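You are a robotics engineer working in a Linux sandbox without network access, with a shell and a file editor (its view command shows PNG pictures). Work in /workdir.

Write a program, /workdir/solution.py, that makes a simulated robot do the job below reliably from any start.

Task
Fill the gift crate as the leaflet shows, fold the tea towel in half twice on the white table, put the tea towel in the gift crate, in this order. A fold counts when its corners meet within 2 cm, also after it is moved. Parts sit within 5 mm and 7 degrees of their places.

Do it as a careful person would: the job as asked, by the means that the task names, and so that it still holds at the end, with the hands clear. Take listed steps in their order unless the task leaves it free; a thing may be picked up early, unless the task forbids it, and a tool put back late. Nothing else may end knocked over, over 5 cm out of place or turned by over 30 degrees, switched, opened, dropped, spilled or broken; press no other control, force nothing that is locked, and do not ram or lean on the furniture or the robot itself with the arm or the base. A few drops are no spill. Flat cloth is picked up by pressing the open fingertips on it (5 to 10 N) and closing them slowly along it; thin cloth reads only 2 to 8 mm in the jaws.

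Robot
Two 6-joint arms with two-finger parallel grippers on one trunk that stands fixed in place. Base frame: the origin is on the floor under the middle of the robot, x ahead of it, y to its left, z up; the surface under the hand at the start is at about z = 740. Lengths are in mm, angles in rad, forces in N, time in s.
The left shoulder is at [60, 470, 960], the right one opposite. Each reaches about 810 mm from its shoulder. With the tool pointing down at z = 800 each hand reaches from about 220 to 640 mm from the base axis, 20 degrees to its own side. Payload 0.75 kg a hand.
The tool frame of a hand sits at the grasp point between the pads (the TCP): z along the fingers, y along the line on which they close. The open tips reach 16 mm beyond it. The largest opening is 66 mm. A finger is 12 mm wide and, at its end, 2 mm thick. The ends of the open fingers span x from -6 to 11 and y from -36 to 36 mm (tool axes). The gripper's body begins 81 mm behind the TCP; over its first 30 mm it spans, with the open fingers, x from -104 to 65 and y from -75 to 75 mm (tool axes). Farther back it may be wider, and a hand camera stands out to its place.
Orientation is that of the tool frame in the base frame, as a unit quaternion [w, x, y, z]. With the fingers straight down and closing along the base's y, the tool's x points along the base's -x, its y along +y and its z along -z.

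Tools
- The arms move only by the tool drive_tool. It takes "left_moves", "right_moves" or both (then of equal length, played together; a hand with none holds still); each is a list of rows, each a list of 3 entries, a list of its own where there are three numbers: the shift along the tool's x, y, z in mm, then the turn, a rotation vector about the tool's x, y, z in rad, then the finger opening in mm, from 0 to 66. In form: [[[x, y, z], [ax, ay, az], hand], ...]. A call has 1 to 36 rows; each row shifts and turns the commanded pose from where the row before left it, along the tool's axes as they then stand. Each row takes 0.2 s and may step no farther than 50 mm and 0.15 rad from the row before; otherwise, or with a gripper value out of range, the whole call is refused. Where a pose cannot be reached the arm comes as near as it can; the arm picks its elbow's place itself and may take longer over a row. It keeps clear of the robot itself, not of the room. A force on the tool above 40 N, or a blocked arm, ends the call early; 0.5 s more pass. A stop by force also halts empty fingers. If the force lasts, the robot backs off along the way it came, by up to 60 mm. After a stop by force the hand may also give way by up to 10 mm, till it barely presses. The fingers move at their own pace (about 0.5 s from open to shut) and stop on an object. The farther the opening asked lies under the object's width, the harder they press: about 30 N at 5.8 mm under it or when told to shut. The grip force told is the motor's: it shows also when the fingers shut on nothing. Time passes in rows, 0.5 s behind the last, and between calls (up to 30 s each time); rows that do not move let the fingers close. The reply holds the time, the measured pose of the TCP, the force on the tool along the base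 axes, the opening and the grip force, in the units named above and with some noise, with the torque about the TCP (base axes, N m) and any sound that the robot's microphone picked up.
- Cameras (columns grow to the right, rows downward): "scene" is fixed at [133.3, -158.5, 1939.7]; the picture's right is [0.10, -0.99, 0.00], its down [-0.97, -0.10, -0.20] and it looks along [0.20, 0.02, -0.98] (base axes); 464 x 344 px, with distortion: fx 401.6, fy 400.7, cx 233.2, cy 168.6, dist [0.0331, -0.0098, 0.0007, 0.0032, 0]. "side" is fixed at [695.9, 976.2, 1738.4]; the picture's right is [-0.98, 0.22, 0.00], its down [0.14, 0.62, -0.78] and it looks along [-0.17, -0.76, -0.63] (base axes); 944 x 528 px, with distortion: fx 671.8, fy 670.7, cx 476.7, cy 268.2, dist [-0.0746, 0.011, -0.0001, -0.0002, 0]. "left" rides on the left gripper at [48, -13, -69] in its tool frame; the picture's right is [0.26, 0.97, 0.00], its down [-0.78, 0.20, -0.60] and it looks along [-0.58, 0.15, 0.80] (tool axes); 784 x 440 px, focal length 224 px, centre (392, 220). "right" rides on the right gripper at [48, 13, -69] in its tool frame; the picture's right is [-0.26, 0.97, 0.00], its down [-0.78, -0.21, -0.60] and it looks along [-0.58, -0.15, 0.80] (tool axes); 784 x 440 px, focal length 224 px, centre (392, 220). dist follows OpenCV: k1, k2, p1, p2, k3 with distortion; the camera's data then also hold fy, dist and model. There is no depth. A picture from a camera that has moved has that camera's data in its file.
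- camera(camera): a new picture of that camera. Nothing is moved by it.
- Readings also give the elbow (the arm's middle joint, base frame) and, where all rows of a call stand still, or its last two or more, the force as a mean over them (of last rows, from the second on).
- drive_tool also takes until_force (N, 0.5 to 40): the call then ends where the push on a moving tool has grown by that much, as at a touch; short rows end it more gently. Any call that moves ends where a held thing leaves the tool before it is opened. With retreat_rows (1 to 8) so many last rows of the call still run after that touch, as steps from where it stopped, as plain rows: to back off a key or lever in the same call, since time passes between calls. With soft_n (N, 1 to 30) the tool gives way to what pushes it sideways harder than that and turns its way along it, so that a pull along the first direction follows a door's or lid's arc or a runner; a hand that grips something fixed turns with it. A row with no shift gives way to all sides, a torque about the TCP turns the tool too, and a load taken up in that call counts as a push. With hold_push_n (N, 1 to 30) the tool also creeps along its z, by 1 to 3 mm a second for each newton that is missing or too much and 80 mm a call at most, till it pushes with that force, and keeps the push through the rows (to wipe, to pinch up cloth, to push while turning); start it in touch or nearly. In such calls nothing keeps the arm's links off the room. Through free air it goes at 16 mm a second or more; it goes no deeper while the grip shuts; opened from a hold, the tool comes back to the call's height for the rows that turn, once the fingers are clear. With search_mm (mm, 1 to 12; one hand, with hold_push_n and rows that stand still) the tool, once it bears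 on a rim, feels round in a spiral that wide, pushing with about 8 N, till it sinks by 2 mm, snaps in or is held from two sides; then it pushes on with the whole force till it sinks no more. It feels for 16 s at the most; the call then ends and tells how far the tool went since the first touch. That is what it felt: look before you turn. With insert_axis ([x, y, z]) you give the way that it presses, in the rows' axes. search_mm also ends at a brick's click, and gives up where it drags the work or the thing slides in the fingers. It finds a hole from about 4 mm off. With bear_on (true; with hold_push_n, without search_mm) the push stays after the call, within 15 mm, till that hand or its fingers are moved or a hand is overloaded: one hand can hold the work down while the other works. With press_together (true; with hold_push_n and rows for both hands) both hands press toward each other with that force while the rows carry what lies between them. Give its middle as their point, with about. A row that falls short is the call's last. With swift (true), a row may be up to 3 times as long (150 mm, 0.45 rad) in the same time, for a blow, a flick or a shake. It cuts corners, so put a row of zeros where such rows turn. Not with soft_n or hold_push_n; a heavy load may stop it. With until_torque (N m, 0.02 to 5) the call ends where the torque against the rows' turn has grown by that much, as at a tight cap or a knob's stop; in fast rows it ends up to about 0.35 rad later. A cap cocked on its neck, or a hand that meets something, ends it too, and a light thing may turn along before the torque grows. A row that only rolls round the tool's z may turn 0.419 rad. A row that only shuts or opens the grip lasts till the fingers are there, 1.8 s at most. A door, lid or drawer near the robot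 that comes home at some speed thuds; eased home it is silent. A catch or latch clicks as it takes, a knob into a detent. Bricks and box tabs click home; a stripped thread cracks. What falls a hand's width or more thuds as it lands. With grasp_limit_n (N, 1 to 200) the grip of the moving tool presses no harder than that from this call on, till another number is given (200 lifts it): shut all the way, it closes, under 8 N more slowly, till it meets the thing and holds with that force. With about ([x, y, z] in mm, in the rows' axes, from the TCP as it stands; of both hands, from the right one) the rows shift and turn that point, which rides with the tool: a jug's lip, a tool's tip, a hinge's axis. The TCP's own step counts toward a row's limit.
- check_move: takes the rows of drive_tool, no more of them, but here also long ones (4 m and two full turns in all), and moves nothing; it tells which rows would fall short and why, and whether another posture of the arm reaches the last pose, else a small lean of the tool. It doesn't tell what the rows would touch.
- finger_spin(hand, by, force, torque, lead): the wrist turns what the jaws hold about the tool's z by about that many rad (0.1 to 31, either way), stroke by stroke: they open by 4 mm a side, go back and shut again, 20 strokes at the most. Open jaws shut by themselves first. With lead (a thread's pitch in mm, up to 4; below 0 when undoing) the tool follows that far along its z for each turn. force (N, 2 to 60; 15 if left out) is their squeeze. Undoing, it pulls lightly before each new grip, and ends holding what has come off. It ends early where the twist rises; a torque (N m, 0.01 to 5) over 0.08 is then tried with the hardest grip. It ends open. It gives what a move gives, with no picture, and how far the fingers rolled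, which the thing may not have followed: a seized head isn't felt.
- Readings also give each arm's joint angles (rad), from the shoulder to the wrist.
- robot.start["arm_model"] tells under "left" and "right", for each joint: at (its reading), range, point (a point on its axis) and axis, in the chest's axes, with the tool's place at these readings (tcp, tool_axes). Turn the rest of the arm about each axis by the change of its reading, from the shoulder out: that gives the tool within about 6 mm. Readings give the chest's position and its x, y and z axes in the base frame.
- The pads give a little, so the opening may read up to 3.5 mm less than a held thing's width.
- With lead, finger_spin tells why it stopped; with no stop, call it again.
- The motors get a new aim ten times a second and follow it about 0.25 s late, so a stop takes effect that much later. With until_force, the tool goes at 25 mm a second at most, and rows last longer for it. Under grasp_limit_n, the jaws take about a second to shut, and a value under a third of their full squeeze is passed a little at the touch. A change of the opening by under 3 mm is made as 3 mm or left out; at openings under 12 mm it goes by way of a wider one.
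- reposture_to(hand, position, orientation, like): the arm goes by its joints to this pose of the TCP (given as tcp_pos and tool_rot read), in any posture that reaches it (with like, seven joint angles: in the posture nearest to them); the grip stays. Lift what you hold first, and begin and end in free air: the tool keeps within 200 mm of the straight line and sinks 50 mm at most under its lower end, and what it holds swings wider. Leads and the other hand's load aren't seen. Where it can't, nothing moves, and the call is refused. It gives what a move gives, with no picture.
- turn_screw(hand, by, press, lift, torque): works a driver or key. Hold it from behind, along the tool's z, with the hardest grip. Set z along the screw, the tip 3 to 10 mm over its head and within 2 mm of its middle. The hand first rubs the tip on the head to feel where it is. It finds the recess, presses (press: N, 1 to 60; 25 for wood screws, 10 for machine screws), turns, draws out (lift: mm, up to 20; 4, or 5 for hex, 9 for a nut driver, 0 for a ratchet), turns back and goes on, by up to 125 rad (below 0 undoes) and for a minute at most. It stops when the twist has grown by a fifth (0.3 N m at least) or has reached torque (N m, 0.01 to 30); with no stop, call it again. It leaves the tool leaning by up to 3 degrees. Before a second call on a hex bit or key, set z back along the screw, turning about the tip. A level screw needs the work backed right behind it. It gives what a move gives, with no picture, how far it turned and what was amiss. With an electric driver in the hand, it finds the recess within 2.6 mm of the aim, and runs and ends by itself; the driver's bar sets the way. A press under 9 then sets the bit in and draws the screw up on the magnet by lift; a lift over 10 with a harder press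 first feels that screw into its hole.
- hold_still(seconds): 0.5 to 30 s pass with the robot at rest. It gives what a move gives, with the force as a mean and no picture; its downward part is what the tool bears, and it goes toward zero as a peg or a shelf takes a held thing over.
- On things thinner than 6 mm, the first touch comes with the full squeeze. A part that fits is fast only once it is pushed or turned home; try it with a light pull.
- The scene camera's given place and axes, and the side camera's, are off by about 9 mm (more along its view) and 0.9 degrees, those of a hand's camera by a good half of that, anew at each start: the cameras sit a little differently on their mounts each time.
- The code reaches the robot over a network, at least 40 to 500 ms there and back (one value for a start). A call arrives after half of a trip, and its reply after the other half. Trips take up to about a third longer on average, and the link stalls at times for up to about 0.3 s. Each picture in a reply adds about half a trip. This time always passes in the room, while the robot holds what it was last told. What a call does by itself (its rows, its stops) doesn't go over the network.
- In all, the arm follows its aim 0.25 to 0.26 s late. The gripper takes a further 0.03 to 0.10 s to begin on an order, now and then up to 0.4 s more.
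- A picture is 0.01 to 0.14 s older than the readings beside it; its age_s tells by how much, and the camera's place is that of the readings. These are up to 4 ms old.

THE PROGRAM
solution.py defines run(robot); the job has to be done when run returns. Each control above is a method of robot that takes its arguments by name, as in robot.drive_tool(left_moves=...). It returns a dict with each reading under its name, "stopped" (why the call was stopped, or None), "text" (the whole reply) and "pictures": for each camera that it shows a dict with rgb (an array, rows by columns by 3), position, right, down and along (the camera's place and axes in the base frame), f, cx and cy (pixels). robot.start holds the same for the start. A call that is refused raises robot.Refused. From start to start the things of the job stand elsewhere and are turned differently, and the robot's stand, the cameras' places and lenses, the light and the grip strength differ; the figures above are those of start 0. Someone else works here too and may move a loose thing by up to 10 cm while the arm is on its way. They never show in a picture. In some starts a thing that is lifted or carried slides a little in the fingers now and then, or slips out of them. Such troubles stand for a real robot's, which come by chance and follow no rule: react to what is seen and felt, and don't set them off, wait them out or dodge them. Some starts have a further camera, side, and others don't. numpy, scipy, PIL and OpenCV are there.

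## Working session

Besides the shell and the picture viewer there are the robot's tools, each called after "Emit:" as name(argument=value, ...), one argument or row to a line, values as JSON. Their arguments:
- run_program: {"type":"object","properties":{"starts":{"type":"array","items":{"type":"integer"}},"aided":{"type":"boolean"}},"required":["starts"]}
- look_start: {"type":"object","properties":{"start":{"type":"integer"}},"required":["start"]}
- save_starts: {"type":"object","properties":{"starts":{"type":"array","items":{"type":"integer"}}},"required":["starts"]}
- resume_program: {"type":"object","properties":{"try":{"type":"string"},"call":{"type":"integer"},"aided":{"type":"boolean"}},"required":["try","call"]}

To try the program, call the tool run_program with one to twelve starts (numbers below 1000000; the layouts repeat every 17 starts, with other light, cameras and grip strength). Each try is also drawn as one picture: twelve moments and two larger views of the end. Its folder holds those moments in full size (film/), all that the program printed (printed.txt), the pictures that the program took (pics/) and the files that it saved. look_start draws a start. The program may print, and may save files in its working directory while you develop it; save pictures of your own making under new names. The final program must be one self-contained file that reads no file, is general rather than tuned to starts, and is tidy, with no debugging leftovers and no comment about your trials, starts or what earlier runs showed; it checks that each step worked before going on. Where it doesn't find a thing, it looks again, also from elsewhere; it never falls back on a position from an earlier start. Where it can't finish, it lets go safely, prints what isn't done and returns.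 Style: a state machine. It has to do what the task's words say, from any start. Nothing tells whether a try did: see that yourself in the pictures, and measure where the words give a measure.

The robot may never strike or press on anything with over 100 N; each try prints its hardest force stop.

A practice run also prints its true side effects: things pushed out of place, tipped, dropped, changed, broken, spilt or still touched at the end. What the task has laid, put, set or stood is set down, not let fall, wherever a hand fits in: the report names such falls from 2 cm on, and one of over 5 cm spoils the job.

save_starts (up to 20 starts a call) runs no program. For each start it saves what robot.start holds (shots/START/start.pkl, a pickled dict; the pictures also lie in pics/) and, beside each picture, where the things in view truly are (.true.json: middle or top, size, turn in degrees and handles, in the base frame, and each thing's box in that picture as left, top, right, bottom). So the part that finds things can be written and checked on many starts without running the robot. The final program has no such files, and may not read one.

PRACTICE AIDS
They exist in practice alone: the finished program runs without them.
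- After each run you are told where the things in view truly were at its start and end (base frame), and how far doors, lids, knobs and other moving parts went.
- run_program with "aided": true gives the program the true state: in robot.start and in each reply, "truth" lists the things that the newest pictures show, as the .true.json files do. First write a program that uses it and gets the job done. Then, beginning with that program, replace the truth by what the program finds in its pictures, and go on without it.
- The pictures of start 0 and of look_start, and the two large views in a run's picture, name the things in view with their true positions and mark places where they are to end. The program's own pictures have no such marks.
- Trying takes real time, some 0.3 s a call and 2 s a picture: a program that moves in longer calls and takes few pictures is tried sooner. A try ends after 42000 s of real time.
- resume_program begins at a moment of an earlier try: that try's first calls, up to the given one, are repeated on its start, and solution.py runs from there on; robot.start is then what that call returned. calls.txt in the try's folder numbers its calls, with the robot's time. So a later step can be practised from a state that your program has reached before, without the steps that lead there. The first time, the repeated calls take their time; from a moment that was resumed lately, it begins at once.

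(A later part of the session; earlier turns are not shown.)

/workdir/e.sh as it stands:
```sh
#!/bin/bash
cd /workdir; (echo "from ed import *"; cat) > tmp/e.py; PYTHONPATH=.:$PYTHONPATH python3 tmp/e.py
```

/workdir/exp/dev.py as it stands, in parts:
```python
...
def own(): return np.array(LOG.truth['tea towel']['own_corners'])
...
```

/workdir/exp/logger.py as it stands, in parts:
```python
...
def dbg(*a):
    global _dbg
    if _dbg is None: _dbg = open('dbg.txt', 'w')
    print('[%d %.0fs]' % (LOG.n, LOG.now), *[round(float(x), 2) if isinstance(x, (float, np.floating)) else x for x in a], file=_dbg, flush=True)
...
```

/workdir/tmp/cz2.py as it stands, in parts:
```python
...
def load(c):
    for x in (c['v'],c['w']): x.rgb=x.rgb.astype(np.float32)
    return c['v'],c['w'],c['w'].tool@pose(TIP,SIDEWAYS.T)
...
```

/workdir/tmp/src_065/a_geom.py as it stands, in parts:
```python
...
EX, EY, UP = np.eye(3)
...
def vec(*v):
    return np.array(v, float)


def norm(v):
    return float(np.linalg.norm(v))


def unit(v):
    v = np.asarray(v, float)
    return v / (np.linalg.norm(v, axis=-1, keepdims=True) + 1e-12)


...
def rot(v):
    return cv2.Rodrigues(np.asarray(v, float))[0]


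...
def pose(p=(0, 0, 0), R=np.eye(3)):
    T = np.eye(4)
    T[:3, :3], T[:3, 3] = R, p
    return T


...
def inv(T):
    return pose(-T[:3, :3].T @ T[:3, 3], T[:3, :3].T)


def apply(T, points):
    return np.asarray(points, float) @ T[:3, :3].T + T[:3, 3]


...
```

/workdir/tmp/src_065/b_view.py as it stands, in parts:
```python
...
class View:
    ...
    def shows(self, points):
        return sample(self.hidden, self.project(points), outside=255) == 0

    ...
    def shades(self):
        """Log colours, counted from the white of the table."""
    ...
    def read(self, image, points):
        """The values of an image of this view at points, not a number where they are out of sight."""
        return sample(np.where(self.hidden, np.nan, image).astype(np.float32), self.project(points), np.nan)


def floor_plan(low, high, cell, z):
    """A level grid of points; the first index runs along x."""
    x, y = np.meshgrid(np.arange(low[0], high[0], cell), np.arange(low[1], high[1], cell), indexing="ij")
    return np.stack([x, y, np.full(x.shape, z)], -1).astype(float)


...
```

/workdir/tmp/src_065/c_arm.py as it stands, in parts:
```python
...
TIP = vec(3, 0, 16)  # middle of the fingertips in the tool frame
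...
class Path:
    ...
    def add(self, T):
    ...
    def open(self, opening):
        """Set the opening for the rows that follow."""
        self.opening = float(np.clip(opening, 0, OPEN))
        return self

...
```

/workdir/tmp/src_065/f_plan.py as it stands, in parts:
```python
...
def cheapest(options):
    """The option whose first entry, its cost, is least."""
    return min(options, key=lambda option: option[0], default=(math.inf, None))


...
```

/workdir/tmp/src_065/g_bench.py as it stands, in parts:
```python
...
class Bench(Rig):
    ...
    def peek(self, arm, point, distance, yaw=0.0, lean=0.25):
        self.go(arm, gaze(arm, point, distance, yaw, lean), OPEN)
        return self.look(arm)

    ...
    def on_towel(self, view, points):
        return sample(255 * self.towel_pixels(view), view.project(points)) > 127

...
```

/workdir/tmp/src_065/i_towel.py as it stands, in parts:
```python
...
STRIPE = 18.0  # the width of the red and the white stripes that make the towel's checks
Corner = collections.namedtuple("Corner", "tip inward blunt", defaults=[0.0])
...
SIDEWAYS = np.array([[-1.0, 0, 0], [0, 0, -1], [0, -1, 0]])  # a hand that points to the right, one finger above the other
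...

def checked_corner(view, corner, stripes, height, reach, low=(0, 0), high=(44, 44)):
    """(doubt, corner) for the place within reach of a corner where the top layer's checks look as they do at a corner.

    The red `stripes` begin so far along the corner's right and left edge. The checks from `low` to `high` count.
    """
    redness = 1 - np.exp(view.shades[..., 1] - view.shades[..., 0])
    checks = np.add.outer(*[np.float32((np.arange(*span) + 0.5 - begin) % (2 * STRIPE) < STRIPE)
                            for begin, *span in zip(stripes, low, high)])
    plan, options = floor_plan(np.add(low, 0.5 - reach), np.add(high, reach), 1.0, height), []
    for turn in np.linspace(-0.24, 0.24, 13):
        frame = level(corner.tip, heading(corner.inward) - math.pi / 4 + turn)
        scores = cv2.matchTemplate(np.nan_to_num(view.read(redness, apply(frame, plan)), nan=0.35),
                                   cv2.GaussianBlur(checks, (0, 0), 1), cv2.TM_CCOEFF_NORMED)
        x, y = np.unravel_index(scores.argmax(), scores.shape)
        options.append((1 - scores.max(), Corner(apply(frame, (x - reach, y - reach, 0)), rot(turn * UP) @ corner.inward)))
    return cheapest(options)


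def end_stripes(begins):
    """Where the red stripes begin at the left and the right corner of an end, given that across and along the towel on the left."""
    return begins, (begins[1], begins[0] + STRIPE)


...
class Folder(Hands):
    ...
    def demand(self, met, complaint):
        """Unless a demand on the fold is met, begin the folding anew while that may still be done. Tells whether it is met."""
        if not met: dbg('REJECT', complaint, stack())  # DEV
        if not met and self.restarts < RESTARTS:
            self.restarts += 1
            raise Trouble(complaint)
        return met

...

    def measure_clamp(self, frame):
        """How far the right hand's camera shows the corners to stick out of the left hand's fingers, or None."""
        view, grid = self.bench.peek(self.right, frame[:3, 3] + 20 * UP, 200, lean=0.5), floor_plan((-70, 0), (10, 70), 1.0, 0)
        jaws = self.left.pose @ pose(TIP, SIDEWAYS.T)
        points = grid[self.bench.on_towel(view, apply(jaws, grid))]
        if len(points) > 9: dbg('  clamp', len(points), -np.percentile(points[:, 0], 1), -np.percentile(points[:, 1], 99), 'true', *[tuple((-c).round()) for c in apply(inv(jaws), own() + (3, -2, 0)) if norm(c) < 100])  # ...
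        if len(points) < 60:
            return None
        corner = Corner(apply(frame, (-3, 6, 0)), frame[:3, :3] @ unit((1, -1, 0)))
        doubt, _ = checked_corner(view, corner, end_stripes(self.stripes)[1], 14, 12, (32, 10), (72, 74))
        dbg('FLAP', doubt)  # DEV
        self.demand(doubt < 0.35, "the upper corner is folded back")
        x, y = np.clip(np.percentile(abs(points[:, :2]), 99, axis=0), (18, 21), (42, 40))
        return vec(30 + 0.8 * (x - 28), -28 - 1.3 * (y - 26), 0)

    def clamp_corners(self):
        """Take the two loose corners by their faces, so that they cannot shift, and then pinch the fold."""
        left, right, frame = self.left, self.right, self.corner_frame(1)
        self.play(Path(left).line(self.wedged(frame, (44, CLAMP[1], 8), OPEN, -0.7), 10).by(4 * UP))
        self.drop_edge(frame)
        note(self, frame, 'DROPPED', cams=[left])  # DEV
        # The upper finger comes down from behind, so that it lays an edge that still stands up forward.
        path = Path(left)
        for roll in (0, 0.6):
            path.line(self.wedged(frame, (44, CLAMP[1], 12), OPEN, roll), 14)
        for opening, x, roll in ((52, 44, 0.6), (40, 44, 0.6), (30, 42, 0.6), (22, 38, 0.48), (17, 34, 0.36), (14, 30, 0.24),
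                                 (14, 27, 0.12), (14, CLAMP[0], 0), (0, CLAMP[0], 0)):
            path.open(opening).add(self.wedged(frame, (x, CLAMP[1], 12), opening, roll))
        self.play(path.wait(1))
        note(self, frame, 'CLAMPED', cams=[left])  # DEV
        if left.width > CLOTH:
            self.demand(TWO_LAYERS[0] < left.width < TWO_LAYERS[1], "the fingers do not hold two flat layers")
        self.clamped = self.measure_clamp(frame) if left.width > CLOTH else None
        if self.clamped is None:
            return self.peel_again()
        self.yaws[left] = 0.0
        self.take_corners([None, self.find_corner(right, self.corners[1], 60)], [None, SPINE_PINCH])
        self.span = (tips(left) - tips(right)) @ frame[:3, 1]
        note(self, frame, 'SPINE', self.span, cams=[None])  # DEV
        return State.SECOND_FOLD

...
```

```bash
cd /workdir && cat src/h_fill.py | sed -n 330,560p; cat exp/dev.py; sed -n 1,60p src/f_plan.py
```

```text
            return (20 * ramp(clearance(hand(OPEN), T, obstacles, 40), 40, 20) + self.left.strain(T) / 2 + norm(sight) / 100
                    + 3 * abs(unit(sight) @ toward(tool_yaw(tool))) + 2.5 * ramp(askew, 0.3, 0.08)
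                    + 2 * sum(hidden(point + z * UP, eye) for z in (-5, 20)))
        return min((gaze(self.left, point, distance, yaw, lean) for distance in range(nearest, 470, 40)
                    for yaw in (0, -0.4, 0.4, -0.8, 0.8) for lean in (0.85, 0.6)), key=cost)

    def thread(self, arm, part, T, end):
        """Start the divider into its slots, first at one `end` and then at the other. Tells whether both are in.

        It leans, so that an edge leads, and is swept across each slot as it comes down.
        """
        def held(along, across, depths, roll):
            span = 2 * DIVIDER.high[0] * end
            R = rot((0, np.subtract(*depths) / span, np.subtract(*across) / span)) @ rot(roll * EX)
            return T @ pose((along * end, np.mean(across), part.entry - np.mean(depths)), R) @ inv(part.in_hand)

        def awkwardness(side):
            tool = held(0, (0, 0), (0, 0), -side * 12 * DEG)
            return arm.strain(tool) + 5 * ramp(clearance(hand(6), tool, [(hand(OPEN), self.left.pose)]), 30, 10)
        side = min((1, -1), key=awkwardness)
        path = Path(arm)
        for rows, along, across, depths, roll in (
                (4, -2.5, (-4.2, -4), (-5, -22), 12), (4, -2.5, (-4.2, -4), (4.5, -16), 12),
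                (11, -2.5, (3.8, -4), (10.5, -14), 12), (5, 4, (2, -4.2), (10, -8), 11),
                (5, 4, (2, -4.2), (10, 5), 11), (11, 4, (1, 4.2), (10, 11.5), 11), (4, 1.5, (0, 0), (12, 12), 0)):
            path.line(held(along, side * vec(*across), depths, -side * roll * DEG), rows=rows)
        self.bench.move(path)
        self.bench.move(Path(arm).by(min(gap(arm.pose, arm.goal)[2], 0) * UP, 2))
        self.watch(part)
        off = gap(np.eye(4), inv(T) @ arm.pose @ part.in_hand)
        dbg('  thread', end, g6(off), g6(gap(arm.goal, arm.pose)), arm.force, seat_err(part))  # DEV
        return abs(off[4]) < 2.3 * DEG and off[2] + DIVIDER.high[0] * abs(off[4]) < part.entry - 4

    def plant(self, arm, part, home):
        """Start a utensil into its socket. Where its foot meets the rim, lift it off, look again and try next to that place."""
        bench = self.bench
        for steps, angle in HOPS[:1] + HOPS:
            hop = 1.7 * steps * toward(tool_yaw(arm.goal) + angle * DEG)
            self.line_up(arm, part, home, (6, 3), hop)
            for depth in (9, 14):  # beside the socket, the wall of a bay lets it sink a little way
                bench.move(Path(arm).line(shifted(self.over_seat(part, home, -depth), hop), 2))
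                dbg('  plant', steps, angle, g6(gap(self.over_seat(part, home, 0), arm.pose)), arm.force, seat_err(part))  # DEV
                if gap(self.over_seat(part, home, -depth), arm.pose)[2] > 4.5:
                    break
            else:
                self.watch(part)
                dbg('  foot', gap(bench.crate @ home, arm.pose @ part.in_hand)[:3])  # DEV
                if norm(gap(bench.crate @ home, arm.pose @ part.in_hand)[:2]) < 6.5:
                    return
            bench.move(Path(arm).by((depth + 8) * UP, 5))
        raise Trouble("it does not go in")

    def sink(self, arm, part, T):
        """Lower the part to T. Where it meets an edge, lift it off and try next to that place."""
        for steps, angle in HOPS:
            seat = shifted(T, 2.7 * steps * toward(tool_yaw(arm.goal) + angle * DEG)) @ inv(part.in_hand)
            height, stalls = gap(seat, arm.pose)[2], 0
            if steps:
                self.bench.move(Path(arm).line(shifted(arm.goal, (arm.pose - arm.goal)[2, 3] * UP + 4 * UP), 4)
                                .line(shifted(seat, (height + 4) * UP), 3))
                self.bench.settle(arm, within=0.8, tries=1)
            while height > 1.0 and stalls < 2:
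                press = 5 if height > part.entry - 7 else 14
                path = Path(arm).correct(0 if stalls else 0.8, height=False)
                self.bench.move(path.line(shifted(seat, max(height - press, -2.5) * UP), press / 3))
                before, height = height, gap(seat, arm.pose)[2]
                dbg('  sink', steps, angle, g6(gap(seat, arm.pose)), arm.force)  # DEV
                stalls = stalls + 1 if height > before - 2 else 0
            if height < 8:
                return
        raise Trouble("it does not go in")

    def centre(self, arm, part, home):
        """Nudge a jar that stands in its bay to the middle of it."""
        bench = self.bench
        for _ in range(2):
            self.watch(part)
            off = at_height(gap(arm.pose @ part.in_hand, bench.crate @ home)[:3], 0)
            dbg('  centre', off, seat_err(part))  # DEV
            if norm(off) < 1.8:
                return
            bench.move(Path(arm).by(5 * UP, 3).by(off, 2).wait(1).by(-5 * UP, 2.5))

    def over_seat(self, part, home, height):
        """The hand's pose when the held part is at some height over the entry to its `home` in the crate."""
        return shifted(self.bench.crate @ home, (part.entry + height) * UP) @ inv(part.in_hand)

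    def line_up(self, arm, part, home, heights, aside=0 * UP):
        """Come down over the part's place by some heights, with a look before each."""
        for height in heights:
            self.watch(part)
            self.bench.move(Path(arm).line(shifted(self.over_seat(part, home, height), aside), 10))
            self.bench.settle(arm, within=0.75)

    def slot(self, arm, part, home):
        """Start the divider into its slots, trying with either end first."""
        for end in (1, -1, -1, 1):
            self.line_up(arm, part, home, (14, 12))
            if self.thread(arm, part, self.bench.crate @ home, end):
                return
            self.bench.withdraw(arm, 32 * UP, 8)
        raise Trouble("one end has missed its slot")

    def place(self):
        bench, part, arm = self.bench, self.part, self.right
        cost, turned = access(arm, part, bench.crate @ part.home, part.grip, part.grip.ajar, bench.obstacles())
        if turned is None:
            return State.SET_ASIDE
        home, part.carried = inv(bench.crate) @ turned, part.in_hand
        dbg('place', part.name, cost)  # DEV
        above = self.over_seat(part, home, 25)
        bench.go(arm, above)
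        if part.model in JARS.values():
            self.line_up(arm, part, home, (6, 3))
            self.sink(arm, part, bench.crate @ home)
            self.centre(arm, part, home)
        else:
            bench.go(self.left, self.vantage(turned[:3, 3] + 45 * UP, above, 300 if part.model is DIVIDER else 200), OPEN)
            (self.slot if part.model is DIVIDER else self.plant)(arm, part, home)
            self.sink(arm, part, bench.crate @ home)
        part.packed = True
        self.let_go(part, bench.crate @ home, part.grip.ajar)
        return State.CHECK_PART

    def sighting(self, part, views):
        """The doubt, from 0 to 1, and the part's pose, as these views show it in its place, or a utensil beside its socket."""
        bench, options = self.bench, []
        home, views = bench.crate @ part.home, [bench.masked(view, part) for view in views]
        for miss in [0 * UP] + [13 * toward(math.pi * (k + 0.5) / 3) for k in range(6)] * (part.name in IN_HOLDER):
            T = home @ pose(miss, rot(np.cross(miss, UP) / 130))
            fit, merits = Belief(T, 2 if miss.any() else (3, 3, 3), part.wobble, T @ pose(part.model.middle)), []
            for view in views:
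                fit = part.model.refit(view, fit, bench.crate)
                merits += [fit.merit] * fit.count
                if not miss.any(): dbg('verify', part.name, view.arm.side, fit.count, fit.merit, g6(self.misfit(part, fit.pose)), 'true', seat_err(part))  # DEV
            options.append((1 - sum(merits) / max(len(merits), 22) + 0.09 * miss.any(), fit.pose))
        if len(options) > 1: dbg('  beside', vec(*[o[0] for o in options]))  # DEV
        return cheapest(options)

    def misfit(self, part, T):
        """How the part's middle at T is shifted and turned from its place."""
        middle = pose(part.model.middle)
        return gap(np.eye(4), inv(self.bench.crate @ part.home @ middle) @ T @ middle)

    def seated(self, part, T):
        off = self.misfit(part, T)
        slack = min(3.8 + 0.6 * part.retries, 5) if part.model in JARS.values() else 6
        return norm(off[:2]) < slack and abs(off[2]) < 5 and norm(off[3:5]) < 6 * DEG

    def check_part(self):
        """See from where the hands are whether the part sits in its place."""
        bench, part = self.bench, self.part
        jar = part.model in JARS.values()
        views = [bench.look_at_crate(arm) for arm in bench.arms[jar:]]
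        if not jar:
            bench.move(bench.aside(self.left))
        doubt, T = self.sighting(part, views)
        part.checked = doubt < 0.4 and self.seated(part, T)
        return State.NEXT_PART

    def inspect_part(self):
        """Look at a packed part from above. Unless it sits in its place, it is taken up again."""
        bench, part, arm, views, sightings = self.bench, self.part, self.right, [], []
        part.packed = True
        bench.make_way(self.left, bench.crate @ part.home, 450)
        place = (bench.crate @ part.home)[:3, 3]
        if part.model in JARS.values():
            poses = [overhead(arm, place + y * EY, 235) for y in (50, -50, 0)]
        else:
            poses = [gaze(arm, place, 230 + part.model.high[2], yaw, lean) for yaw, lean in ((-0.7, 0.4), (0.7, 0.4), (0, 0.1))]
        for T in poses:
            bench.go(arm, T, OPEN)
            views.append(bench.look_at_crate(arm))
            if len(views) > 1:
                sightings.append(self.sighting(part, views))
                part.checked = sightings[-1][0] < 0.52 and self.seated(part, sightings[-1][1])
                if part.checked:
                    return State.NEXT_PART
        part.last = part.pose = bench.resting(part.model, cheapest(sightings)[1])
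        part.packed, part.retries = False, part.retries + 1
        dbg('NOT SEATED')  # DEV
        if part.retries > 3:
            raise Trouble("it does not sit in its place")
        return State.PICK

    def wall_grip(self, way):
        """The best grip on a wall, in the crate's frame, to slide the crate by `way`."""
        bench, arm, options = self.bench, self.right, []
        for turn, yaw, lean in itertools.product(QUARTERS, (90, -90), (0, 15, 30)):
            point = apply(turn, (Crate.INNER + 4, 0, 30)) + 20 * abs(turn[0, 0]) * EY
            tool = turn @ Grip(apply(inv(turn), point), yaw, lean, 8).tool
            T, lead = bench.crate @ tool, (bench.crate @ turn)[:3, 0] @ unit(way)
            if clearance(hand(26), T, bench.obstacles()) > 3:
                options.append((arm.strain(T) + arm.strain(shifted(T, way)) - 9 * abs(lead) - lead, tool))
        return cheapest(options)[1]

    def can_slide(self, way):
        """Whether the crate, slid by `way`, would keep clear of the towel and of the parts that are not in it yet."""
        bench = self.bench
        loose = [(part.model, part.pose) for part in bench.parts if not part.packed]
        if any(T is None for _, T in loose):
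            return False
        room = [clearance(CRATE, shifted(bench.crate, share * way), loose + bench.heap) for share in np.linspace(0, 1, 9)]
        return min(room) > min(room[0] - 3, 15)

    def slide_crate(self, place):
        """Take the crate by a wall and slide it to a place."""
        bench, arm = self.bench, self.right
        for _ in range(4):
            bench.follow_crate()
            way = place - bench.crate[:3, 3]
            dbg('slide', way, heading(bench.crate[:3, 0]) / DEG, LOG.truth.get('gift crate', {}).get('centre'))  # DEV
            if norm(way) < 18:
                return
            tool = self.wall_grip(way)
            if tool is None:
                break
            bench.go(arm, backed(bench.crate @ tool, 70), OPEN)
            bench.look_at_crate(arm)
            bench.move(Path(arm).open(30).line(backed(bench.crate @ tool, 28), 25))
            bench.settle(arm, tries=1)
            bench.move(Path(arm).line(bench.crate @ tool, 12).open(0).wait(1))
            held = arm.pose
            bench.jostle()
            try:
                if 3 < arm.width < 12:
                    bench.move(Path(arm).by(way + 4 * unit(way) + 2 * UP, 2).by(-2 * UP, 2))  # slowly, or the jars wander
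            finally:
                bench.marks[CRATE] = bench.survey.landmark(shifted(bench.crate, gap(held, arm.pose)[:3]))
                bench.move(Path(arm).open(30).wait(1).by(50 * UP, 15))
        raise Trouble("the crate does not slide")

NAMES = {'red jar': 'rhubarb sauce jar', 'purple jar': 'chia jam jar', 'yellow jar': 'maple syrup jar', 'green jar': 'chutney jar', 'divider': 'crate divider', 'spoon': 'jam spoon', 'dipper': 'syrup dipper'}
def g6(g): return np.r_[g[:3], g[3:] / DEG].round(1)
def gs(g): return '%s/%d/w%d' % (apply(g.tool, TIP).round(), round(math.acos(-g.tool[2, 2]) / DEG), g.width)
def err(part, T):
    t = LOG.truth.get(NAMES.get(part.name))
    if not t: return '--'
    return np.r_[apply(T, part.model.high * UP / 2) - t['centre'], wrap(heading(T[:3, 0]) / DEG - t['yaw'], 180) * (part.turns is TWOFOLD), math.acos(min(1, T[2, 2])) / DEG, t['tilt']].round(1)
def seat_err(part):
    t, c = LOG.truth.get(NAMES.get(part.name)), LOG.truth.get('gift crate')
    if not t: return '--'
    C = level(at_height(c['centre'], 740), c['yaw'] * DEG)
    return np.r_[apply(inv(C @ part.home), t['centre']) - part.model.high * UP / 2, wrap(t['yaw'] - c['yaw'], 180), t['tilt']].round(1)
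def rel_err(b, part, T):
    t, c = LOG.truth.get(NAMES.get(part.name)), LOG.truth.get('gift crate')
    if not t: return '--'
    return (apply(inv(b.crate) @ T, part.model.high * UP / 2) - apply(inv(level(at_height(c['centre'], 740), c['yaw'] * DEG)), t['centre'])).round(1)
def own(): return np.array(LOG.truth['tea towel']['own_corners'])
def gaps(): C = own(); return [int(norm(C[i] - C[j])) for i, j in ((0, 3), (1, 2), (0, 1), (2, 3), (0, 2), (1, 3))]
def checkpoint(job):
    "save what is needed to resume"
    b = job.bench
    dbg('==', job.state.name)
    d = dict(state=job.state.name, err=[o.error for o in (b.scene, b.left, b.right)], seat=[a.seat for a in b.arms],
             arm=[(a.command, a.opening, a.aim, a.trim, a.play) for a in b.arms], crate=b.crate if CRATE in b.marks else None,
             fix=[b.fixtures[m] for m in (HOLDER, LEAFLET, BLOCK) if m in b.fixtures], heap=b.heap[0][0].parts[0] if b.heap else None, edges=b.edges,
             parts=[dict(p.__dict__, model=None, grips=None, turns=None, arm=p.arm and p.arm.side, grip=p.grip and p.grips.index(p.grip)) for p in b.parts],
             part=job.packer.part and job.packer.part.name,
             folder={k: [tuple(c) for c in v] if k == 'corners' and v else v for k, v in job.folder.__dict__.items() if k not in ('bench', 'left', 'right', 'yaws', 'pinches') and not callable(v)}, pinches={a.side: tuple(y) for a, y in job.folder.pinches.items()}, yaws={a.side: y for a, y in job.folder.yaws.items()})
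    with contextlib.suppress(Exception): _pk.dumps(d); _cps[LOG.n] = d; _pk.dump(_cps, open('cp.pkl', 'wb'))
_cps = {}
def restore(robot, run, n):
    d = _pk.load(open('/workdir/runs/%s/cp.pkl' % run, 'rb'))[n]
    now = robot.start
    first = _pk.load(open('/workdir/shots/0/start.pkl', 'rb'))
    robot.start = first; job = Job(robot); b = job.bench; robot.start = dict(now, pictures=now.get('pictures') or {})
    b.survey = Survey()
    for o, e, s in zip((b.scene, b.left, b.right), d['err'], (SCENE_SPREAD, ARM_SPREAD, ARM_SPREAD)):
        o.error = e; b.survey.register(o, s); b.survey.add([o], lambda x, e=e, s=s: (x - e) / s * 30)
    for a, s, c in zip(b.arms, d['seat'], d['arm']):
        a.read(now if 'left_tcp_pos' in now else robot.hold_still(seconds=0.5)); a.seat = s; a.command, a.opening, a.aim, a.trim, a.play = c
    b.marks[CRATE] = m = b.survey.landmark(d['crate']); b.survey.add([m], lambda e: e / vec(.5, .5, .003))
    b.fixtures = dict(zip((HOLDER, LEAFLET, BLOCK), d["fix"])); b.heap = [] if d["heap"] is None else [(Solid(d["heap"]), pose())]; b.edges = d['edges']
    for p, q in zip(b.parts, d['parts']):
        p.__dict__.update({k: v for k, v in q.items() if k in ('pose', 'last', 'in_hand', 'packed', 'home', 'checked')})
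        p.arm = q['arm'] and getattr(b, q['arm']); p.grip = None if q['grip'] is None else p.grips[min(q['grip'], len(p.grips) - 1)]
        if p.name == d['part']: job.packer.part = p
    job.folder.__dict__.update(d['folder']); job.folder.yaws = {getattr(b, k): v for k, v in d['yaws'].items()}
    job.folder.corners = [Corner(*c) for c in d['folder'].get('corners') or []]
    job.folder.pinches = {getattr(b, k): Pinch(*v) for k, v in d.get('pinches', {}).items()}
    for (k, (T, w)), p in zip(sorted(d.get('grips', {}).items()), FLAT_PINCHES):
        job.folder.pinches[getattr(b, k)] = p._replace(point=vec(1, 1, 0) * (6 + w / 2) - p.away * w / 2, opening=w)
    job.state = State[d['state']]
    return job
def guarded(f):
    try: f()
    except Exception as e:
        import traceback; dbg(traceback.format_exc()); print(repr(e)[:200])
def auto_restore(robot):
    import glob
    now = robot.start
    for fn in sorted(glob.glob('/workdir/runs/0[2-9]*/cp.pkl')):
        try: cps = _pk.load(open(fn, 'rb'))
        except Exception: continue
        f = open(fn.replace('cp.pkl', 'log.pkl'), 'rb'); last = hit = None
        while True:
            try: n, name, kw, r, t = _pk.load(f)
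            except Exception: break
            last = r if 'left_tcp_pos' in r else last
            if n in cps and abs(last['time_s'] - now.get('time_s', last['time_s'])) < 4:
                if 'left_tcp_pos' not in now: now = robot.start = robot.hold_still(seconds=0.5)
                if all(norm(np.subtract(last[k], now[k])) < 1.2 for k in ('left_tcp_pos', 'right_tcp_pos')):
                    hit = n
        if hit is not None: dbg('restored', fn, hit); job = restore(robot, fn.split('/')[-2], hit); job.bench.look(); return job
FILM = 0
def film(f, paths):
    "play a pinch in pieces, with pictures"
    if FILM and len(paths[0].rows) > 9:
        for k in (-5, -2):
            heads = []
            for p in paths: h = copy.copy(p); h.rows, p.rows = p.rows[:k], p.rows[k:]; heads.append(h)
            f.play(*heads); [f.bench.look(p.arm) for p in paths]; dbg('   film', *[(p.arm.width, tips(p.arm).round(1), round(p.arm.force[2])) for p in paths], *own())
def side_view():
    with contextlib.suppress(Exception): LOG.camera(camera='side')
def more(*a): pass
CYCLES = [0, 3]
AGAIN = 50
def late(minutes=85):
    import time
    return time.time() - getattr(LOG, 't0', 0) > minutes * 60
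_check_stowed = Folder.check_stowed
def check_stowed(self):
    state = _check_stowed(self)
    dbg('ACCEPTED', stack(), [seat_err(p) for p in self.bench.parts])
    if late(AGAIN): return state
    self.stowed, self.restarts = False, 0
    raise Trouble('again')
Folder.check_stowed = check_stowed
def layers(T):
    C = own()
    if len(C) < 4 or not ORDER[0]: return []
    return [tuple(int(x) for x in c.round()) for c in apply(inv(T), C[list(ORDER[0])] + (3, -2, 0))]
def troubled(job, trouble, fallback):
    import traceback
    dbg('TROUBLE', job.state.name, trouble if isinstance(trouble, Trouble) else traceback.format_exc(), [(x.name, x.lineno) for x in traceback.extract_tb(trouble.__traceback__)][1:4])
    [job.bench.look(a) for a in (*job.bench.arms, None)]
    if str(trouble) == 'again': job.mishaps.clear()
    if fallback is State.RESCUE_TOWEL and late(): job.mishaps[fallback, job.packer.part] += 99
_lift_towel = Folder.lift_towel
UNSTOWED = [False]
def lift_towel(self):
    CYCLES[0] += 1; dbg('CYCLE', CYCLES[0]); ORDER[0] = None
    return _lift_towel(self)
Folder.lift_towel = lift_towel
ORDER = [None]
def stack():
    "F1: top minus bottom corner at (left, right); later: L2, L3, L4 minus L1, and the largest gap"
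    C = own()
    if len(C) < 4: return ''
    D = np.linalg.norm(C[:, None] - C[None], axis=-1)
    if ORDER[0] is None: return gaps()
    l1, l2, l3, l4 = ORDER[0]; r = lambda v: tuple(int(round(x)) for x in v)
    if D[l1, l4] > 100: return 'left %s right %s' % (r(C[l2] - C[l1]), r(C[l3] - C[l4]))
    return 'L2 %s L3 %s L4 %s max %d' % (r(C[l2] - C[l1]), r(C[l3] - C[l1]), r(C[l4] - C[l1]), D.max())
def note(self, frame, *words, cams=None):
    b = self.bench
    [b.look(a) for a in cams or b.arms]
    C = apply(inv(frame), own() + (3, -2, 0))
    dbg(*words, [a.width for a in b.arms], *[tuple(int(x) for x in c.round()) for c in (C[list(ORDER[0])] if ORDER[0] and len(C) == 4 else C)], stack())
_first_fold = Folder.first_fold
def first_fold(self):
    C = own()
    if len(C) == 4:
        o = np.argsort(C[:, 2]); low, high = sorted(o[:2], key=lambda i: -C[i, 1]), sorted(o[2:], key=lambda i: -C[i, 1])
        ORDER[0] = low[0], high[0], high[1], low[1]; dbg('F1 order', *ORDER[0])
    return _first_fold(self)
Folder.first_fold = first_fold


# --------------------------------------------------------------------------
# The parts of the crate as the leaflet shows them, and the ways to hold them
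# --------------------------------------------------------------------------

ROUND = [level((0, 0, 0), k * math.pi / 12) for k in range(24)]
QUARTERS, TWOFOLD = ROUND[::6], ROUND[::12]


class Grip:
    """A tool pose in a part's frame, with the fingertips `depth` beyond a point of the part."""

    def __init__(self, point, yaw, lean, width, cost=0.0, final=True, depth=6.0):
        R = downward(yaw * DEG, lean * DEG)
        self.tool = pose(point - R @ (TIP - depth * UP), R)
        self.width, self.cost, self.final = width, cost, final
        self.wide, self.ajar = min(OPEN, width + 30), width + 7
        self.scrapes = False  # whether the fingertips go down to the table

    def fits(self, width):
        return max(self.width - 4.5, 1.2) < width < self.width + 1.3


def lying_grips(model, points, yaws, width, depth):
    """Grips for a part that lies on its side, at points above the table under its middle."""
    grips = [Grip(point, yaw, lean, width, 2 + abs(lean - 15) / 30, False, depth)
             for point, yaw, lean in itertools.product(points, yaws, (-15, 10, 35, 52))]
    for grip in grips:
        grip.tool, grip.wide, grip.scrapes = inv(model.lying) @ grip.tool, min(OPEN, width + 22), model.high[1] < 15
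    return grips


class Part:
    """`home` is its place in the crate, reached from `entry` mm above; `turns` leave it looking the same."""

    def __init__(self, name, model, home, entry, turns, grips, wobble=0.012):
        self.name, self.model, self.entry, self.turns = name, model, entry, turns
        self.wobble = wobble  # how far it may lean in its place
        self.home = pose(at_height(home, Crate.FLOOR))
        self.grips = [grip for grip in grips if clearance(hand(grip.width + 4), grip.tool, [(model, pose())]) > 0.5]
        self.pose = None  # where it stands, if that is known
        self.last = None  # where it was before it went astray
        self.finds = []  # where it has been found since
        self.arm = self.grip = self.in_hand = None
        self.carried = None  # how it sat in the hand before it came to the crate
        self.packed, self.checked, self.retries = False, False, 0


def leaflet_parts():
    """The divider first, then the jars, then the spoon and the dipper."""
    leans = (-15, 0, 15, 25, 35, 45)
    divider = [Grip((x, 0, 31), 0, lean, 6, abs(lean - 10) / 30 - x / 6, depth=4) for lean in leans for x in (0, -30)]
    divider += [Grip((x, 0, 28), 0, lean, 6, abs(x) / 30, final=False) for x, lean in
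                [*itertools.product((-55, -70, -85), (35, 45, 55)), (-100, 25), (70, -35), (85, -20), (100, 0)]]
    jar = [Grip((0, 0, z), 0, lean, 44, abs(lean - 10) / 30 + z / 20) for lean in leans[1:] + (55,) for z in (42, 50)]
    jar += [Grip((0, 0, 52), 0, 50, 44, 6 - depth / 3, final=False, depth=depth) for depth in (3, -4)]  # far away, by the lid
    shaft = [(47, 45), (47, 55), (47, 65), (49, 75), (53, 55), (53, 65), (55, 82)]
    spoon = [Grip((0, 0, 92), 0, lean, 4, abs(lean - 30) / 20) for lean in leans]
    spoon += [Grip((0, 0, 90), 90, lean, 20, 5 + abs(lean - 25) / 30) for lean in leans]
```

```bash
cd /workdir && ./e.sh <<'E'
sub('i_towel','''def checked_corner(view, corner, stripes, height, reach, low=(0, 0), high=(44, 44)):''','''def redness(view):
    return 1 - np.exp(view.shades[..., 1] - view.shades[..., 0])


def checked_corner(view, corner, stripes, height, reach, low=(0, 0), high=(44, 44)):''')
sub('i_towel','''    redness = 1 - np.exp(view.shades[..., 1] - view.shades[..., 0])
    checks = np.add.outer''','''    picture = redness(view)
    checks = np.add.outer''')
sub('i_towel','view.read(redness, apply(frame, plan))','view.read(picture, apply(frame, plan))')
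sub('i_towel','''def end_stripes(begins):''','''def checked_hold(view, jaws, stripes):
    """(doubt, depths, turn): how far from a corner's two edges the jaws hold it, by the checks that show around them."""
    grid = floor_plan((-12, -14), (28, 20), 1.5, 0).reshape(-1, 3)
    grid = grid[view.shows(apply(jaws, grid))]
    seen, depths, options = view.read(redness(view), apply(jaws, grid)), np.arange(36.0)[:, None] + (11, 14), []
    for turn in np.linspace(-0.4, 0.4, 17):
        places = depths[:, None] + (grid @ rot(turn * UP))[:, :2] * (1, -1)
        along, across = np.moveaxis(np.clip(4 * np.sin((places - stripes) * math.pi / STRIPE), -1, 1), -1, 0)
        checks = along[:, None] + across
        scores = checks @ (seen - seen.mean()) / (checks.std(-1) * seen.std() * len(seen) + 1e-6)
        x, y = np.unravel_index(scores.argmax(), scores.shape)
        options.append((1 - scores.max(), (depths[x, 0], depths[y, 1]), turn))
    return cheapest(options)


def end_stripes(begins):''')
cut('i_towel','    def measure_clamp(self, frame):','    def clamp_corners(self):','''    def measure_clamp(self, frame):
        """Where the right hand's camera shows the left hand to hold the corners, or None if they do not stick out."""
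        view, jaws = self.bench.peek(self.right, frame[:3, 3] + 20 * UP, 200, lean=0.5), self.left.pose @ pose(TIP, SIDEWAYS.T)
        if self.bench.on_towel(view, apply(jaws, floor_plan((-70, 0), (10, 70), 1.0, 0))).sum() < 60:
            return None
        corner = Corner(apply(frame, (-3, 6, 0)), frame[:3, :3] @ unit((1, -1, 0)))
        doubt, _ = checked_corner(view, corner, end_stripes(self.stripes)[1], 14, 12, (32, 10), (72, 74))
        dbg('FLAP', doubt, checked_hold(view, jaws, self.stripes + (STRIPE, 0)), 'true', *[tuple((-c).round()) for c in apply(inv(jaws), own() + (3, -2, 0)) if norm(c) < 100])  # DEV
        self.demand(doubt < 0.35, "the upper corner is folded back")
        doubt, depths, turn = checked_hold(view, jaws, self.stripes + (STRIPE, 0))
        x, y = np.clip(depths, (18, 22), (42, 42))
        # The cloth gives as it is turned over, which evens out a part of what is seen here.
        return vec(9.5 + 0.75 * x, -4.7 - 0.8 * y + 30 * turn, 0) if doubt < 0.25 else vec(30.5, -32.5, 0)

''')
E
grep -n "def read\|def shows" -A12 src/b_view.py; grep -n "def cheapest" -A5 src/*.py; cat exp/v2.py | head -30; cat build.sh
```

```text
68:    def shows(self, points):
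69-        return sample(self.hidden, self.project(points), outside=255) == 0
70-
71-    def cover(self, parts, margin=0):
72-        """A mask of the pixels that convex parts take up."""
73-        mask = np.zeros_like(self.hidden)
74-        for part in parts:
75-            depth = (part - self.eye) @ self.T[:3, 2] - 8
76-            front, back = depth > 0, depth <= 0
77-            share = depth[front, None] / (depth[front, None] - depth[back])
78-            cuts = part[front, None] + share[..., None] * (part[back] - part[front, None])
79-            if front.any():
80-                pixels = self.project(np.vstack([part[front], cuts.reshape(-1, 3)]))
--
107:    def read(self, image, points):
108-        """The values of an image of this view at points, not a number where they are out of sight."""
109-        return sample(np.where(self.hidden, np.nan, image).astype(np.float32), self.project(points), np.nan)
110-
111-
112-def floor_plan(low, high, cell, z):
113-    """A level grid of points; the first index runs along x."""
114-    x, y = np.meshgrid(np.arange(low[0], high[0], cell), np.arange(low[1], high[1], cell), indexing="ij")
115-    return np.stack([x, y, np.full(x.shape, z)], -1).astype(float)
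116-
117-
118-def behind_boxes(eye, points, boxes):
119-    """Which points are covered, seen from the eye, by axis-parallel boxes (low, high corner)."""
src/f_plan.py:95:def cheapest(options):
src/f_plan.py-96-    """The option whose first entry, its cost, is least."""
src/f_plan.py-97-    return min(options, key=lambda option: option[0], default=(math.inf, None))
src/f_plan.py-98-
src/f_plan.py-99-
src/f_plan.py-100-def access(arm, part, T, grip, opening, obstacles, heap=()):
import sys, os; sys.path.insert(0,"/workdir")
from lib0 import *
for _f in sorted(glob.glob('src/*.py')): exec(compile(open(_f).read(),_f,'exec'))
exec('def tool'+open('exp/v1.py').read().split('def tool')[1])
def g6(g): return np.r_[g[:3], g[3:] / DEG].round(1)
def calviews(d,final=True,only=None):
    "dict n -> calibrated View (with .cam .tool .truth .read)"
    C=pickle.load(open(f'runs/{d}/views.pkl','rb'));out={};th={}
    for n,name,kw,r,t in runlog(d):
        if 'left_tcp_pos' in r:last=r
        for t in r.get('truth') or []: th[t['name']+('_top' if 'top' in t else '')]=t
        if n in C and (only is None or n in only):
            (c,p),=r['pictures'].items();p=dict(p,rgb=rd(f'runs/{d}/'+p['rgb']));v=View(p,C[n][0 if final else 1]);v.picture=p
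            v.hidden=np.unpackbits(C[n][2])[:v.hidden.size].reshape(v.hidden.shape)*255;v.cam=c;v.arm=None if c=='scene' else c;v.tool=C[n][3];v.truth=dict(th);v.rd=last;v.n=n;out[n]=v
    return out
def tpose(t,z=740): return pose(at_height(t['centre'],z),rot(t['yaw']*DEG*UP))
def bright(im): return np.clip(im*min(2.5,200/np.percentile(im,90)),0,255).astype(np.uint8)
def rect(v,o,u,w,ur,wr,k,g=10,gamma=1):
    a,b=np.meshgrid(np.arange(ur[0],ur[1],1/k),np.arange(wr[1],wr[0],-1/k))
    px=v.project(o+a[...,None]*u+b[...,None]*w).astype(np.float32)
    im=bright(255*(np.maximum(cv2.remap(v.rgb,px,None,cv2.INTER_CUBIC),0)/255)**gamma)
    for x in range(int(np.ceil(ur[0]/g))*g,ur[1],g): im[::6,int((x-ur[0])*k)]=(0,255,0) if x else (0,0,255); cv2.putText(im,str(x),(int((x-ur[0])*k),10),0,.33,(255,0,255))
    for y in range(int(np.ceil(wr[0]/g+.01))*g,wr[1],g): im[int((wr[1]-y)*k),::6]=(0,255,0); cv2.putText(im,str(y),(0,int((wr[1]-y)*k)),0,.33,(255,0,255))
    return im
#!/bin/bash
# build.sh -> final solution (drops lines marked "# DEV"); build.sh exp/a.py ... -> dev build with logger
cd /workdir
if [ $# -eq 0 ]; then cat src/*.py | grep -v '# DEV$' > solution.py; else cat src/*.py exp/dev.py "$@" exp/logger.py > solution.py; fi
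python3 -c "import solution"
```

```bash
cd /workdir && ./e.sh <<'E'
sub('i_towel','''    grid = grid[view.shows(apply(jaws, grid))]
    seen, depths, options = view.read(redness(view), apply(jaws, grid)), np.arange(36.0)[:, None] + (11, 14), []
''','''    seen, depths, options = view.read(redness(view), apply(jaws, grid)), np.arange(36.0)[:, None] + (11, 14), []
    grid, seen = grid[np.isfinite(seen)], seen[np.isfinite(seen)]
''')
E
cat > tmp/cz6.py <<'E'
exec(open('tmp/cz2.py').read().split("if __name__")[0])
old={(c['run'],c['n']):c for c in pickle.load(open('tmp/cz4.pkl','rb'))}
import time
for c in data:
    v,w,jaws=load(c);t0=time.time()
    d,dep,t=checked_hold(v,jaws,c['stripes']+(STRIPE,0));o=old[c['run'],c['n']]
    x,y=np.clip(dep,(18,22),(42,42));h=vec(9.5+.75*x,-4.7-.8*y+30*t)
    print(c['run'],c['n'],'%.2f %.0f %.0f %.2f'%(d,*dep,t),'old',np.round(o['r2'],2),'new hold',h.round(),'used %.0f %.0f'%(o['ux'],o['uy']),'fin',o['f'].round(),'-> y %.0f x %.0f'%(o['f'][1]+h[1]-o['uy'],o['f'][0]-(h[0]-o['ux'])),'%.2f'%(time.time()-t0))
    v.__dict__.pop('shades',None); v.rgb=v.rgb.astype(np.uint8); w.rgb=w.rgb.astype(np.uint8)
E
python tmp/cz6.py
```

```text
065:442 654 0.08 16 42 -0.20 old [ 0.08 16.   42.   -0.2 ] new hold [ 23. -44.] used 23 -22 fin [-22.  28.   3.] -> y 5 x -22 0.02
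065:437 815 0.11 26 33 -0.20 old [ 0.11 26.   33.   -0.2 ] new hold [ 29. -37.] used 28 -22 fin [-10.  20.   5.] -> y 5 x -12 0.02
063:415 513 0.14 36 28 -0.05 old [ 0.14 36.   28.   -0.05] new hold [ 36. -29.] used 35 -40 fin [-16.  16.   8.] -> y 28 x -17 0.02
065:441 1145 0.06 26 34 -0.10 old [ 0.06 26.   34.   -0.1 ] new hold [ 29. -35.] used 27 -22 fin [-11.  16.   6.] -> y 3 x -13 0.02
065:437 483 0.06 25 28 -0.10 old [ 0.06 25.   28.   -0.1 ] new hold [ 28. -30.] used 28 -22 fin [-5. 15.  2.] -> y 6 x -5 0.02
065:445 750 0.07 26 34 -0.15 old [ 0.07 26.   34.   -0.15] new hold [ 29. -36.] used 28 -23 fin [-6. 14.  2.] -> y -0 x -7 0.02
064:416 864 0.18 36 37 -0.05 old [ 0.18 36.   37.   -0.05] new hold [ 36. -36.] used 35 -36 fin [-20.  12.   6.] -> y 12 x -22 0.02
065:437 1114 0.06 21 27 -0.10 old [ 0.06 21.   27.   -0.1 ] new hold [ 25. -29.] used 27 -22 fin [-10.  12.   4.] -> y 5 x -9 0.02
065:435 1152 0.12 27 39 -0.15 old [ 0.12 27.   39.   -0.15] new hold [ 30. -40.] used 29 -29 fin [ 4. 12.  6.] -> y 1 x 3 0.02
065:445 503 0.08 23 36 -0.20 old [ 0.08 23.   36.   -0.2 ] new hold [ 27. -40.] used 24 -25 fin [ 0. 12.  3.] -> y -2 x -2 0.02
064:423 1188 0.06 22 36 -0.10 old [ 0.06 22.   36.   -0.1 ] new hold [ 26. -36.] used 30 -32 fin [-12.  12.   6.] -> y 7 x -8 0.02
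065:433 570 0.08 21 36 -0.15 old [ 0.08 21.   36.   -0.15] new hold [ 25. -38.] used 26 -32 fin [-4. 12.  4.] -> y 5 x -3 0.02
064:425 948 0.04 24 32 -0.20 old [ 0.04 24.   32.   -0.2 ] new hold [ 28. -36.] used 28 -22 fin [-10.  10.   4.] -> y -5 x -9 0.02
065:447 1026 0.13 31 33 -0.15 old [ 0.13 31.   33.   -0.15] new hold [ 33. -36.] used 36 -31 fin [-11.   8.  12.] -> y 4 x -8 0.02
064:416 574 0.11 39 29 -0.05 old [ 0.11 39.   29.   -0.05] new hold [ 39. -29.] used 37 -33 fin [-4.  8.  8.] -> y 12 x -5 0.02
063:407 751 0.08 25 33 -0.10 old [ 0.08 25.   33.   -0.1 ] new hold [ 28. -34.] used 32 -34 fin [-8.  7. -1.] -> y 7 x -5 0.02
063:401 748 0.24 22 39 -0.15 old [ 0.24 22.   39.   -0.15] new hold [ 26. -40.] used 31 -28 fin [-10.   6.   8.] -> y -6 x -5 0.02
064:430 1221 0.08 26 31 -0.10 old [ 0.08 26.   31.   -0.1 ] new hold [ 29. -32.] used 28 -25 fin [-1.  6. 10.] -> y -2 x -2 0.02
065:438 434 0.07 30 29 -0.10 old [ 0.07 30.   29.   -0.1 ] new hold [ 32. -31.] used 31 -29 fin [1. 5. 8.] -> y 3 x 0 0.02
063:411 481 0.13 37 34 -0.10 old [ 0.13 37.   34.   -0.1 ] new hold [ 37. -35.] used 36 -23 fin [-4.  4.  6.] -> y -8 x -5 0.02
063:401 454 0.14 27 36 -0.10 old [ 0.14 27.   36.   -0.1 ] new hold [ 30. -36.] used 27 -29 fin [5. 3. 9.] -> y -4 x 2 0.02
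063:403 447 0.07 19 33 -0.10 old [ 0.07 19.   33.   -0.1 ] new hold [ 24. -34.] used 28 -32 fin [-2.  2. 12.] -> y 0 x 3 0.02
064:425 511 0.13 30 28 -0.05 old [ 0.13 30.   28.   -0.05] new hold [ 32. -29.] used 31 -29 fin [-2.  2.  8.] -> y 2 x -4 0.02
064:417 1121 0.11 29 23 -0.10 old [ 0.11 29.   23.   -0.1 ] new hold [ 31. -26.] used 36 -25 fin [-1.  2.  6.] -> y 1 x 3 0.02
064:432 424 0.06 27 29 -0.05 old [ 0.06 27.   29.   -0.05] new hold [ 30. -29.] used 30 -30 fin [ 2.  2. 10.] -> y 3 x 2 0.02
065:447 538 0.05 23 27 -0.05 old [ 0.05 23.   27.   -0.05] new hold [ 27. -28.] used 30 -31 fin [-1.  2. 12.] -> y 4 x 2 0.02
064:423 656 0.07 32 28 -0.10 old [ 0.07 32.   28.   -0.1 ] new hold [ 34. -30.] used 32 -31 fin [-6.  1.  8.] -> y 2 x -7 0.02
064:419 633 0.18 41 37 -0.05 old [ 0.18 41.   37.   -0.05] new hold [ 40. -36.] used 36 -38 fin [9. 0. 8.] -> y 3 x 4 0.02
064:426 818 0.07 25 34 -0.10 old [ 0.07 25.   34.   -0.1 ] new hold [ 28. -35.] used 27 -34 fin [-5.  0.  6.] -> y -0 x -6 0.02
065:435 1706 0.04 19 32 -0.10 old [ 0.04 19.   32.   -0.1 ] new hold [ 24. -33.] used 28 -34 fin [-1.  0.  5.] -> y 2 x 3 0.02
065:444 705 0.03 32 29 -0.05 old [ 0.03 32.   29.   -0.05] new hold [ 34. -29.] used 36 -32 fin [-1.  0.  6.] -> y 3 x 2 0.02
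065:438 718 0.07 31 30 -0.10 old [ 0.07 31.   30.   -0.1 ] new hold [ 33. -32.] used 31 -36 fin [-14.   0.  10.] -> y 4 x -15 0.02
063:414 522 0.08 35 29 -0.15 old [ 0.08 35.   29.   -0.15] new hold [ 36. -32.] used 33 -31 fin [10. -0.  8.] -> y -2 x 7 0.02
064:421 534 0.22 39 30 0.30 old [ 0.22 39.   30.    0.3 ] new hold [ 39. -20.] used 36 -27 fin [ 5. -1. 10.] -> y 6 x 3 0.02
064:431 947 0.11 32 39 0.00 old [ 0.11 32.   39.    0.  ] new hold [ 34. -36.] used 30 -29 fin [ 1. -1.  5.] -> y -8 x -2 0.02
063:402 868 0.10 35 26 0.00 old [ 0.1 35.  26.   0. ] new hold [ 36. -26.] used 35 -28 fin [ 4. -2. 12.] -> y 1 x 3 0.02
065:439 409 0.05 29 31 -0.05 old [ 0.05 29.   31.   -0.05] new hold [ 31. -31.] used 35 -29 fin [-0. -2.  6.] -> y -4 x 3 0.02
063:405 579 0.07 28 30 -0.10 old [ 0.07 28.   30.   -0.1 ] new hold [ 30. -32.] used 30 -33 fin [10. -2.  4.] -> y -1 x 10 0.02
065:441 610 0.04 26 32 -0.10 old [ 0.04 26.   32.   -0.1 ] new hold [ 29. -33.] used 27 -32 fin [ 2. -2.  8.] -> y -4 x -0 0.02
065:449 1093 0.05 33 33 -0.10 old [ 0.05 33.   33.   -0.1 ] new hold [ 34. -34.] used 32 -41 fin [ 6. -3.  8.] -> y 4 x 5 0.02
063:402 479 0.06 29 30 -0.10 old [ 0.06 29.   30.   -0.1 ] new hold [ 31. -32.] used 31 -33 fin [ 6. -4.  9.] -> y -2 x 6 0.02
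063:404 461 0.05 28 27 -0.10 old [ 0.05 28.   27.   -0.1 ] new hold [ 30. -29.] used 30 -32 fin [ 4. -4. 10.] -> y -1 x 3 0.02
064:430 536 0.13 36 33 -0.05 old [ 0.13 36.   33.   -0.05] new hold [ 36. -33.] used 37 -37 fin [ 6. -4. 10.] -> y 0 x 6 0.02
064:419 1067 0.10 33 23 -0.05 old [ 0.1  33.   23.   -0.05] new hold [ 34. -25.] used 32 -31 fin [ 3. -5.  8.] -> y 2 x 0 0.02
064:421 1062 0.12 36 23 0.05 old [ 0.12 36.   23.    0.05] new hold [ 36. -22.] used 34 -24 fin [ 6. -5. 11.] -> y -2 x 3 0.02
065:440 488 0.09 28 26 -0.20 old [ 0.09 28.   26.   -0.2 ] new hold [ 30. -32.] used 29 -28 fin [ 2. -5.  6.] -> y -8 x 0 0.02
065:438 968 0.04 31 33 -0.05 old [ 0.04 31.   33.   -0.05] new hold [ 33. -33.] used 33 -38 fin [-0. -6. 12.] -> y 0 x -0 0.02
065:439 698 0.05 32 30 0.00 old [ 0.05 32.   30.    0.  ] new hold [ 34. -29.] used 34 -37 fin [ 2. -6. 13.] -> y 3 x 2 0.02
065:440 874 0.09 33 27 -0.05 old [ 0.09 33.   27.   -0.05] new hold [ 34. -28.] used 32 -34 fin [ 8. -6.  9.] -> y 1 x 7 0.02
064:429 735 0.05 29 33 -0.05 old [ 0.05 29.   33.   -0.05] new hold [ 31. -33.] used 31 -38 fin [ 6. -6.  4.] -> y -0 x 5 0.02
065:440 1100 0.05 31 31 -0.15 old [ 0.05 31.   31.   -0.15] new hold [ 33. -34.] used 31 -38 fin [ 6. -6. 12.] -> y -3 x 4 0.02
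065:445 1088 0.05 31 26 -0.20 old [ 0.05 31.   26.   -0.2 ] new hold [ 33. -32.] used 31 -32 fin [ 8. -6.  4.] -> y -6 x 6 0.02
065:449 720 0.03 26 33 -0.10 old [ 0.03 26.   33.   -0.1 ] new hold [ 29. -34.] used 32 -38 fin [ 2. -6.  6.] -> y -2 x 5 0.02
064:417 711 0.02 30 33 -0.10 old [ 0.02 30.   33.   -0.1 ] new hold [ 32. -34.] used 30 -38 fin [ 6. -8. 10.] -> y -3 x 4 0.02
064:430 940 0.07 31 30 0.00 old [ 0.07 31.   30.    0.  ] new hold [ 33. -29.] used 33 -30 fin [ 3. -8. 10.] -> y -7 x 3 0.02
064:431 475 0.10 31 30 0.10 old [ 0.1 31.  30.   0.1] new hold [ 33. -26.] used 32 -28 fin [ 5. -8.  4.] -> y -6 x 5 0.02
063:406 574 0.16 21 46 -0.20 old [ 0.16 21.   46.   -0.2 ] new hold [ 25. -44.] used 31 -33 fin [-13.  -9.   8.] -> y -20 x -7 0.02
063:405 982 0.19 25 38 0.15 old [ 0.19 25.   38.    0.15] new hold [ 28. -31.] used 27 -37 fin [  2. -18.  10.] -> y -12 x 1 0.02
```

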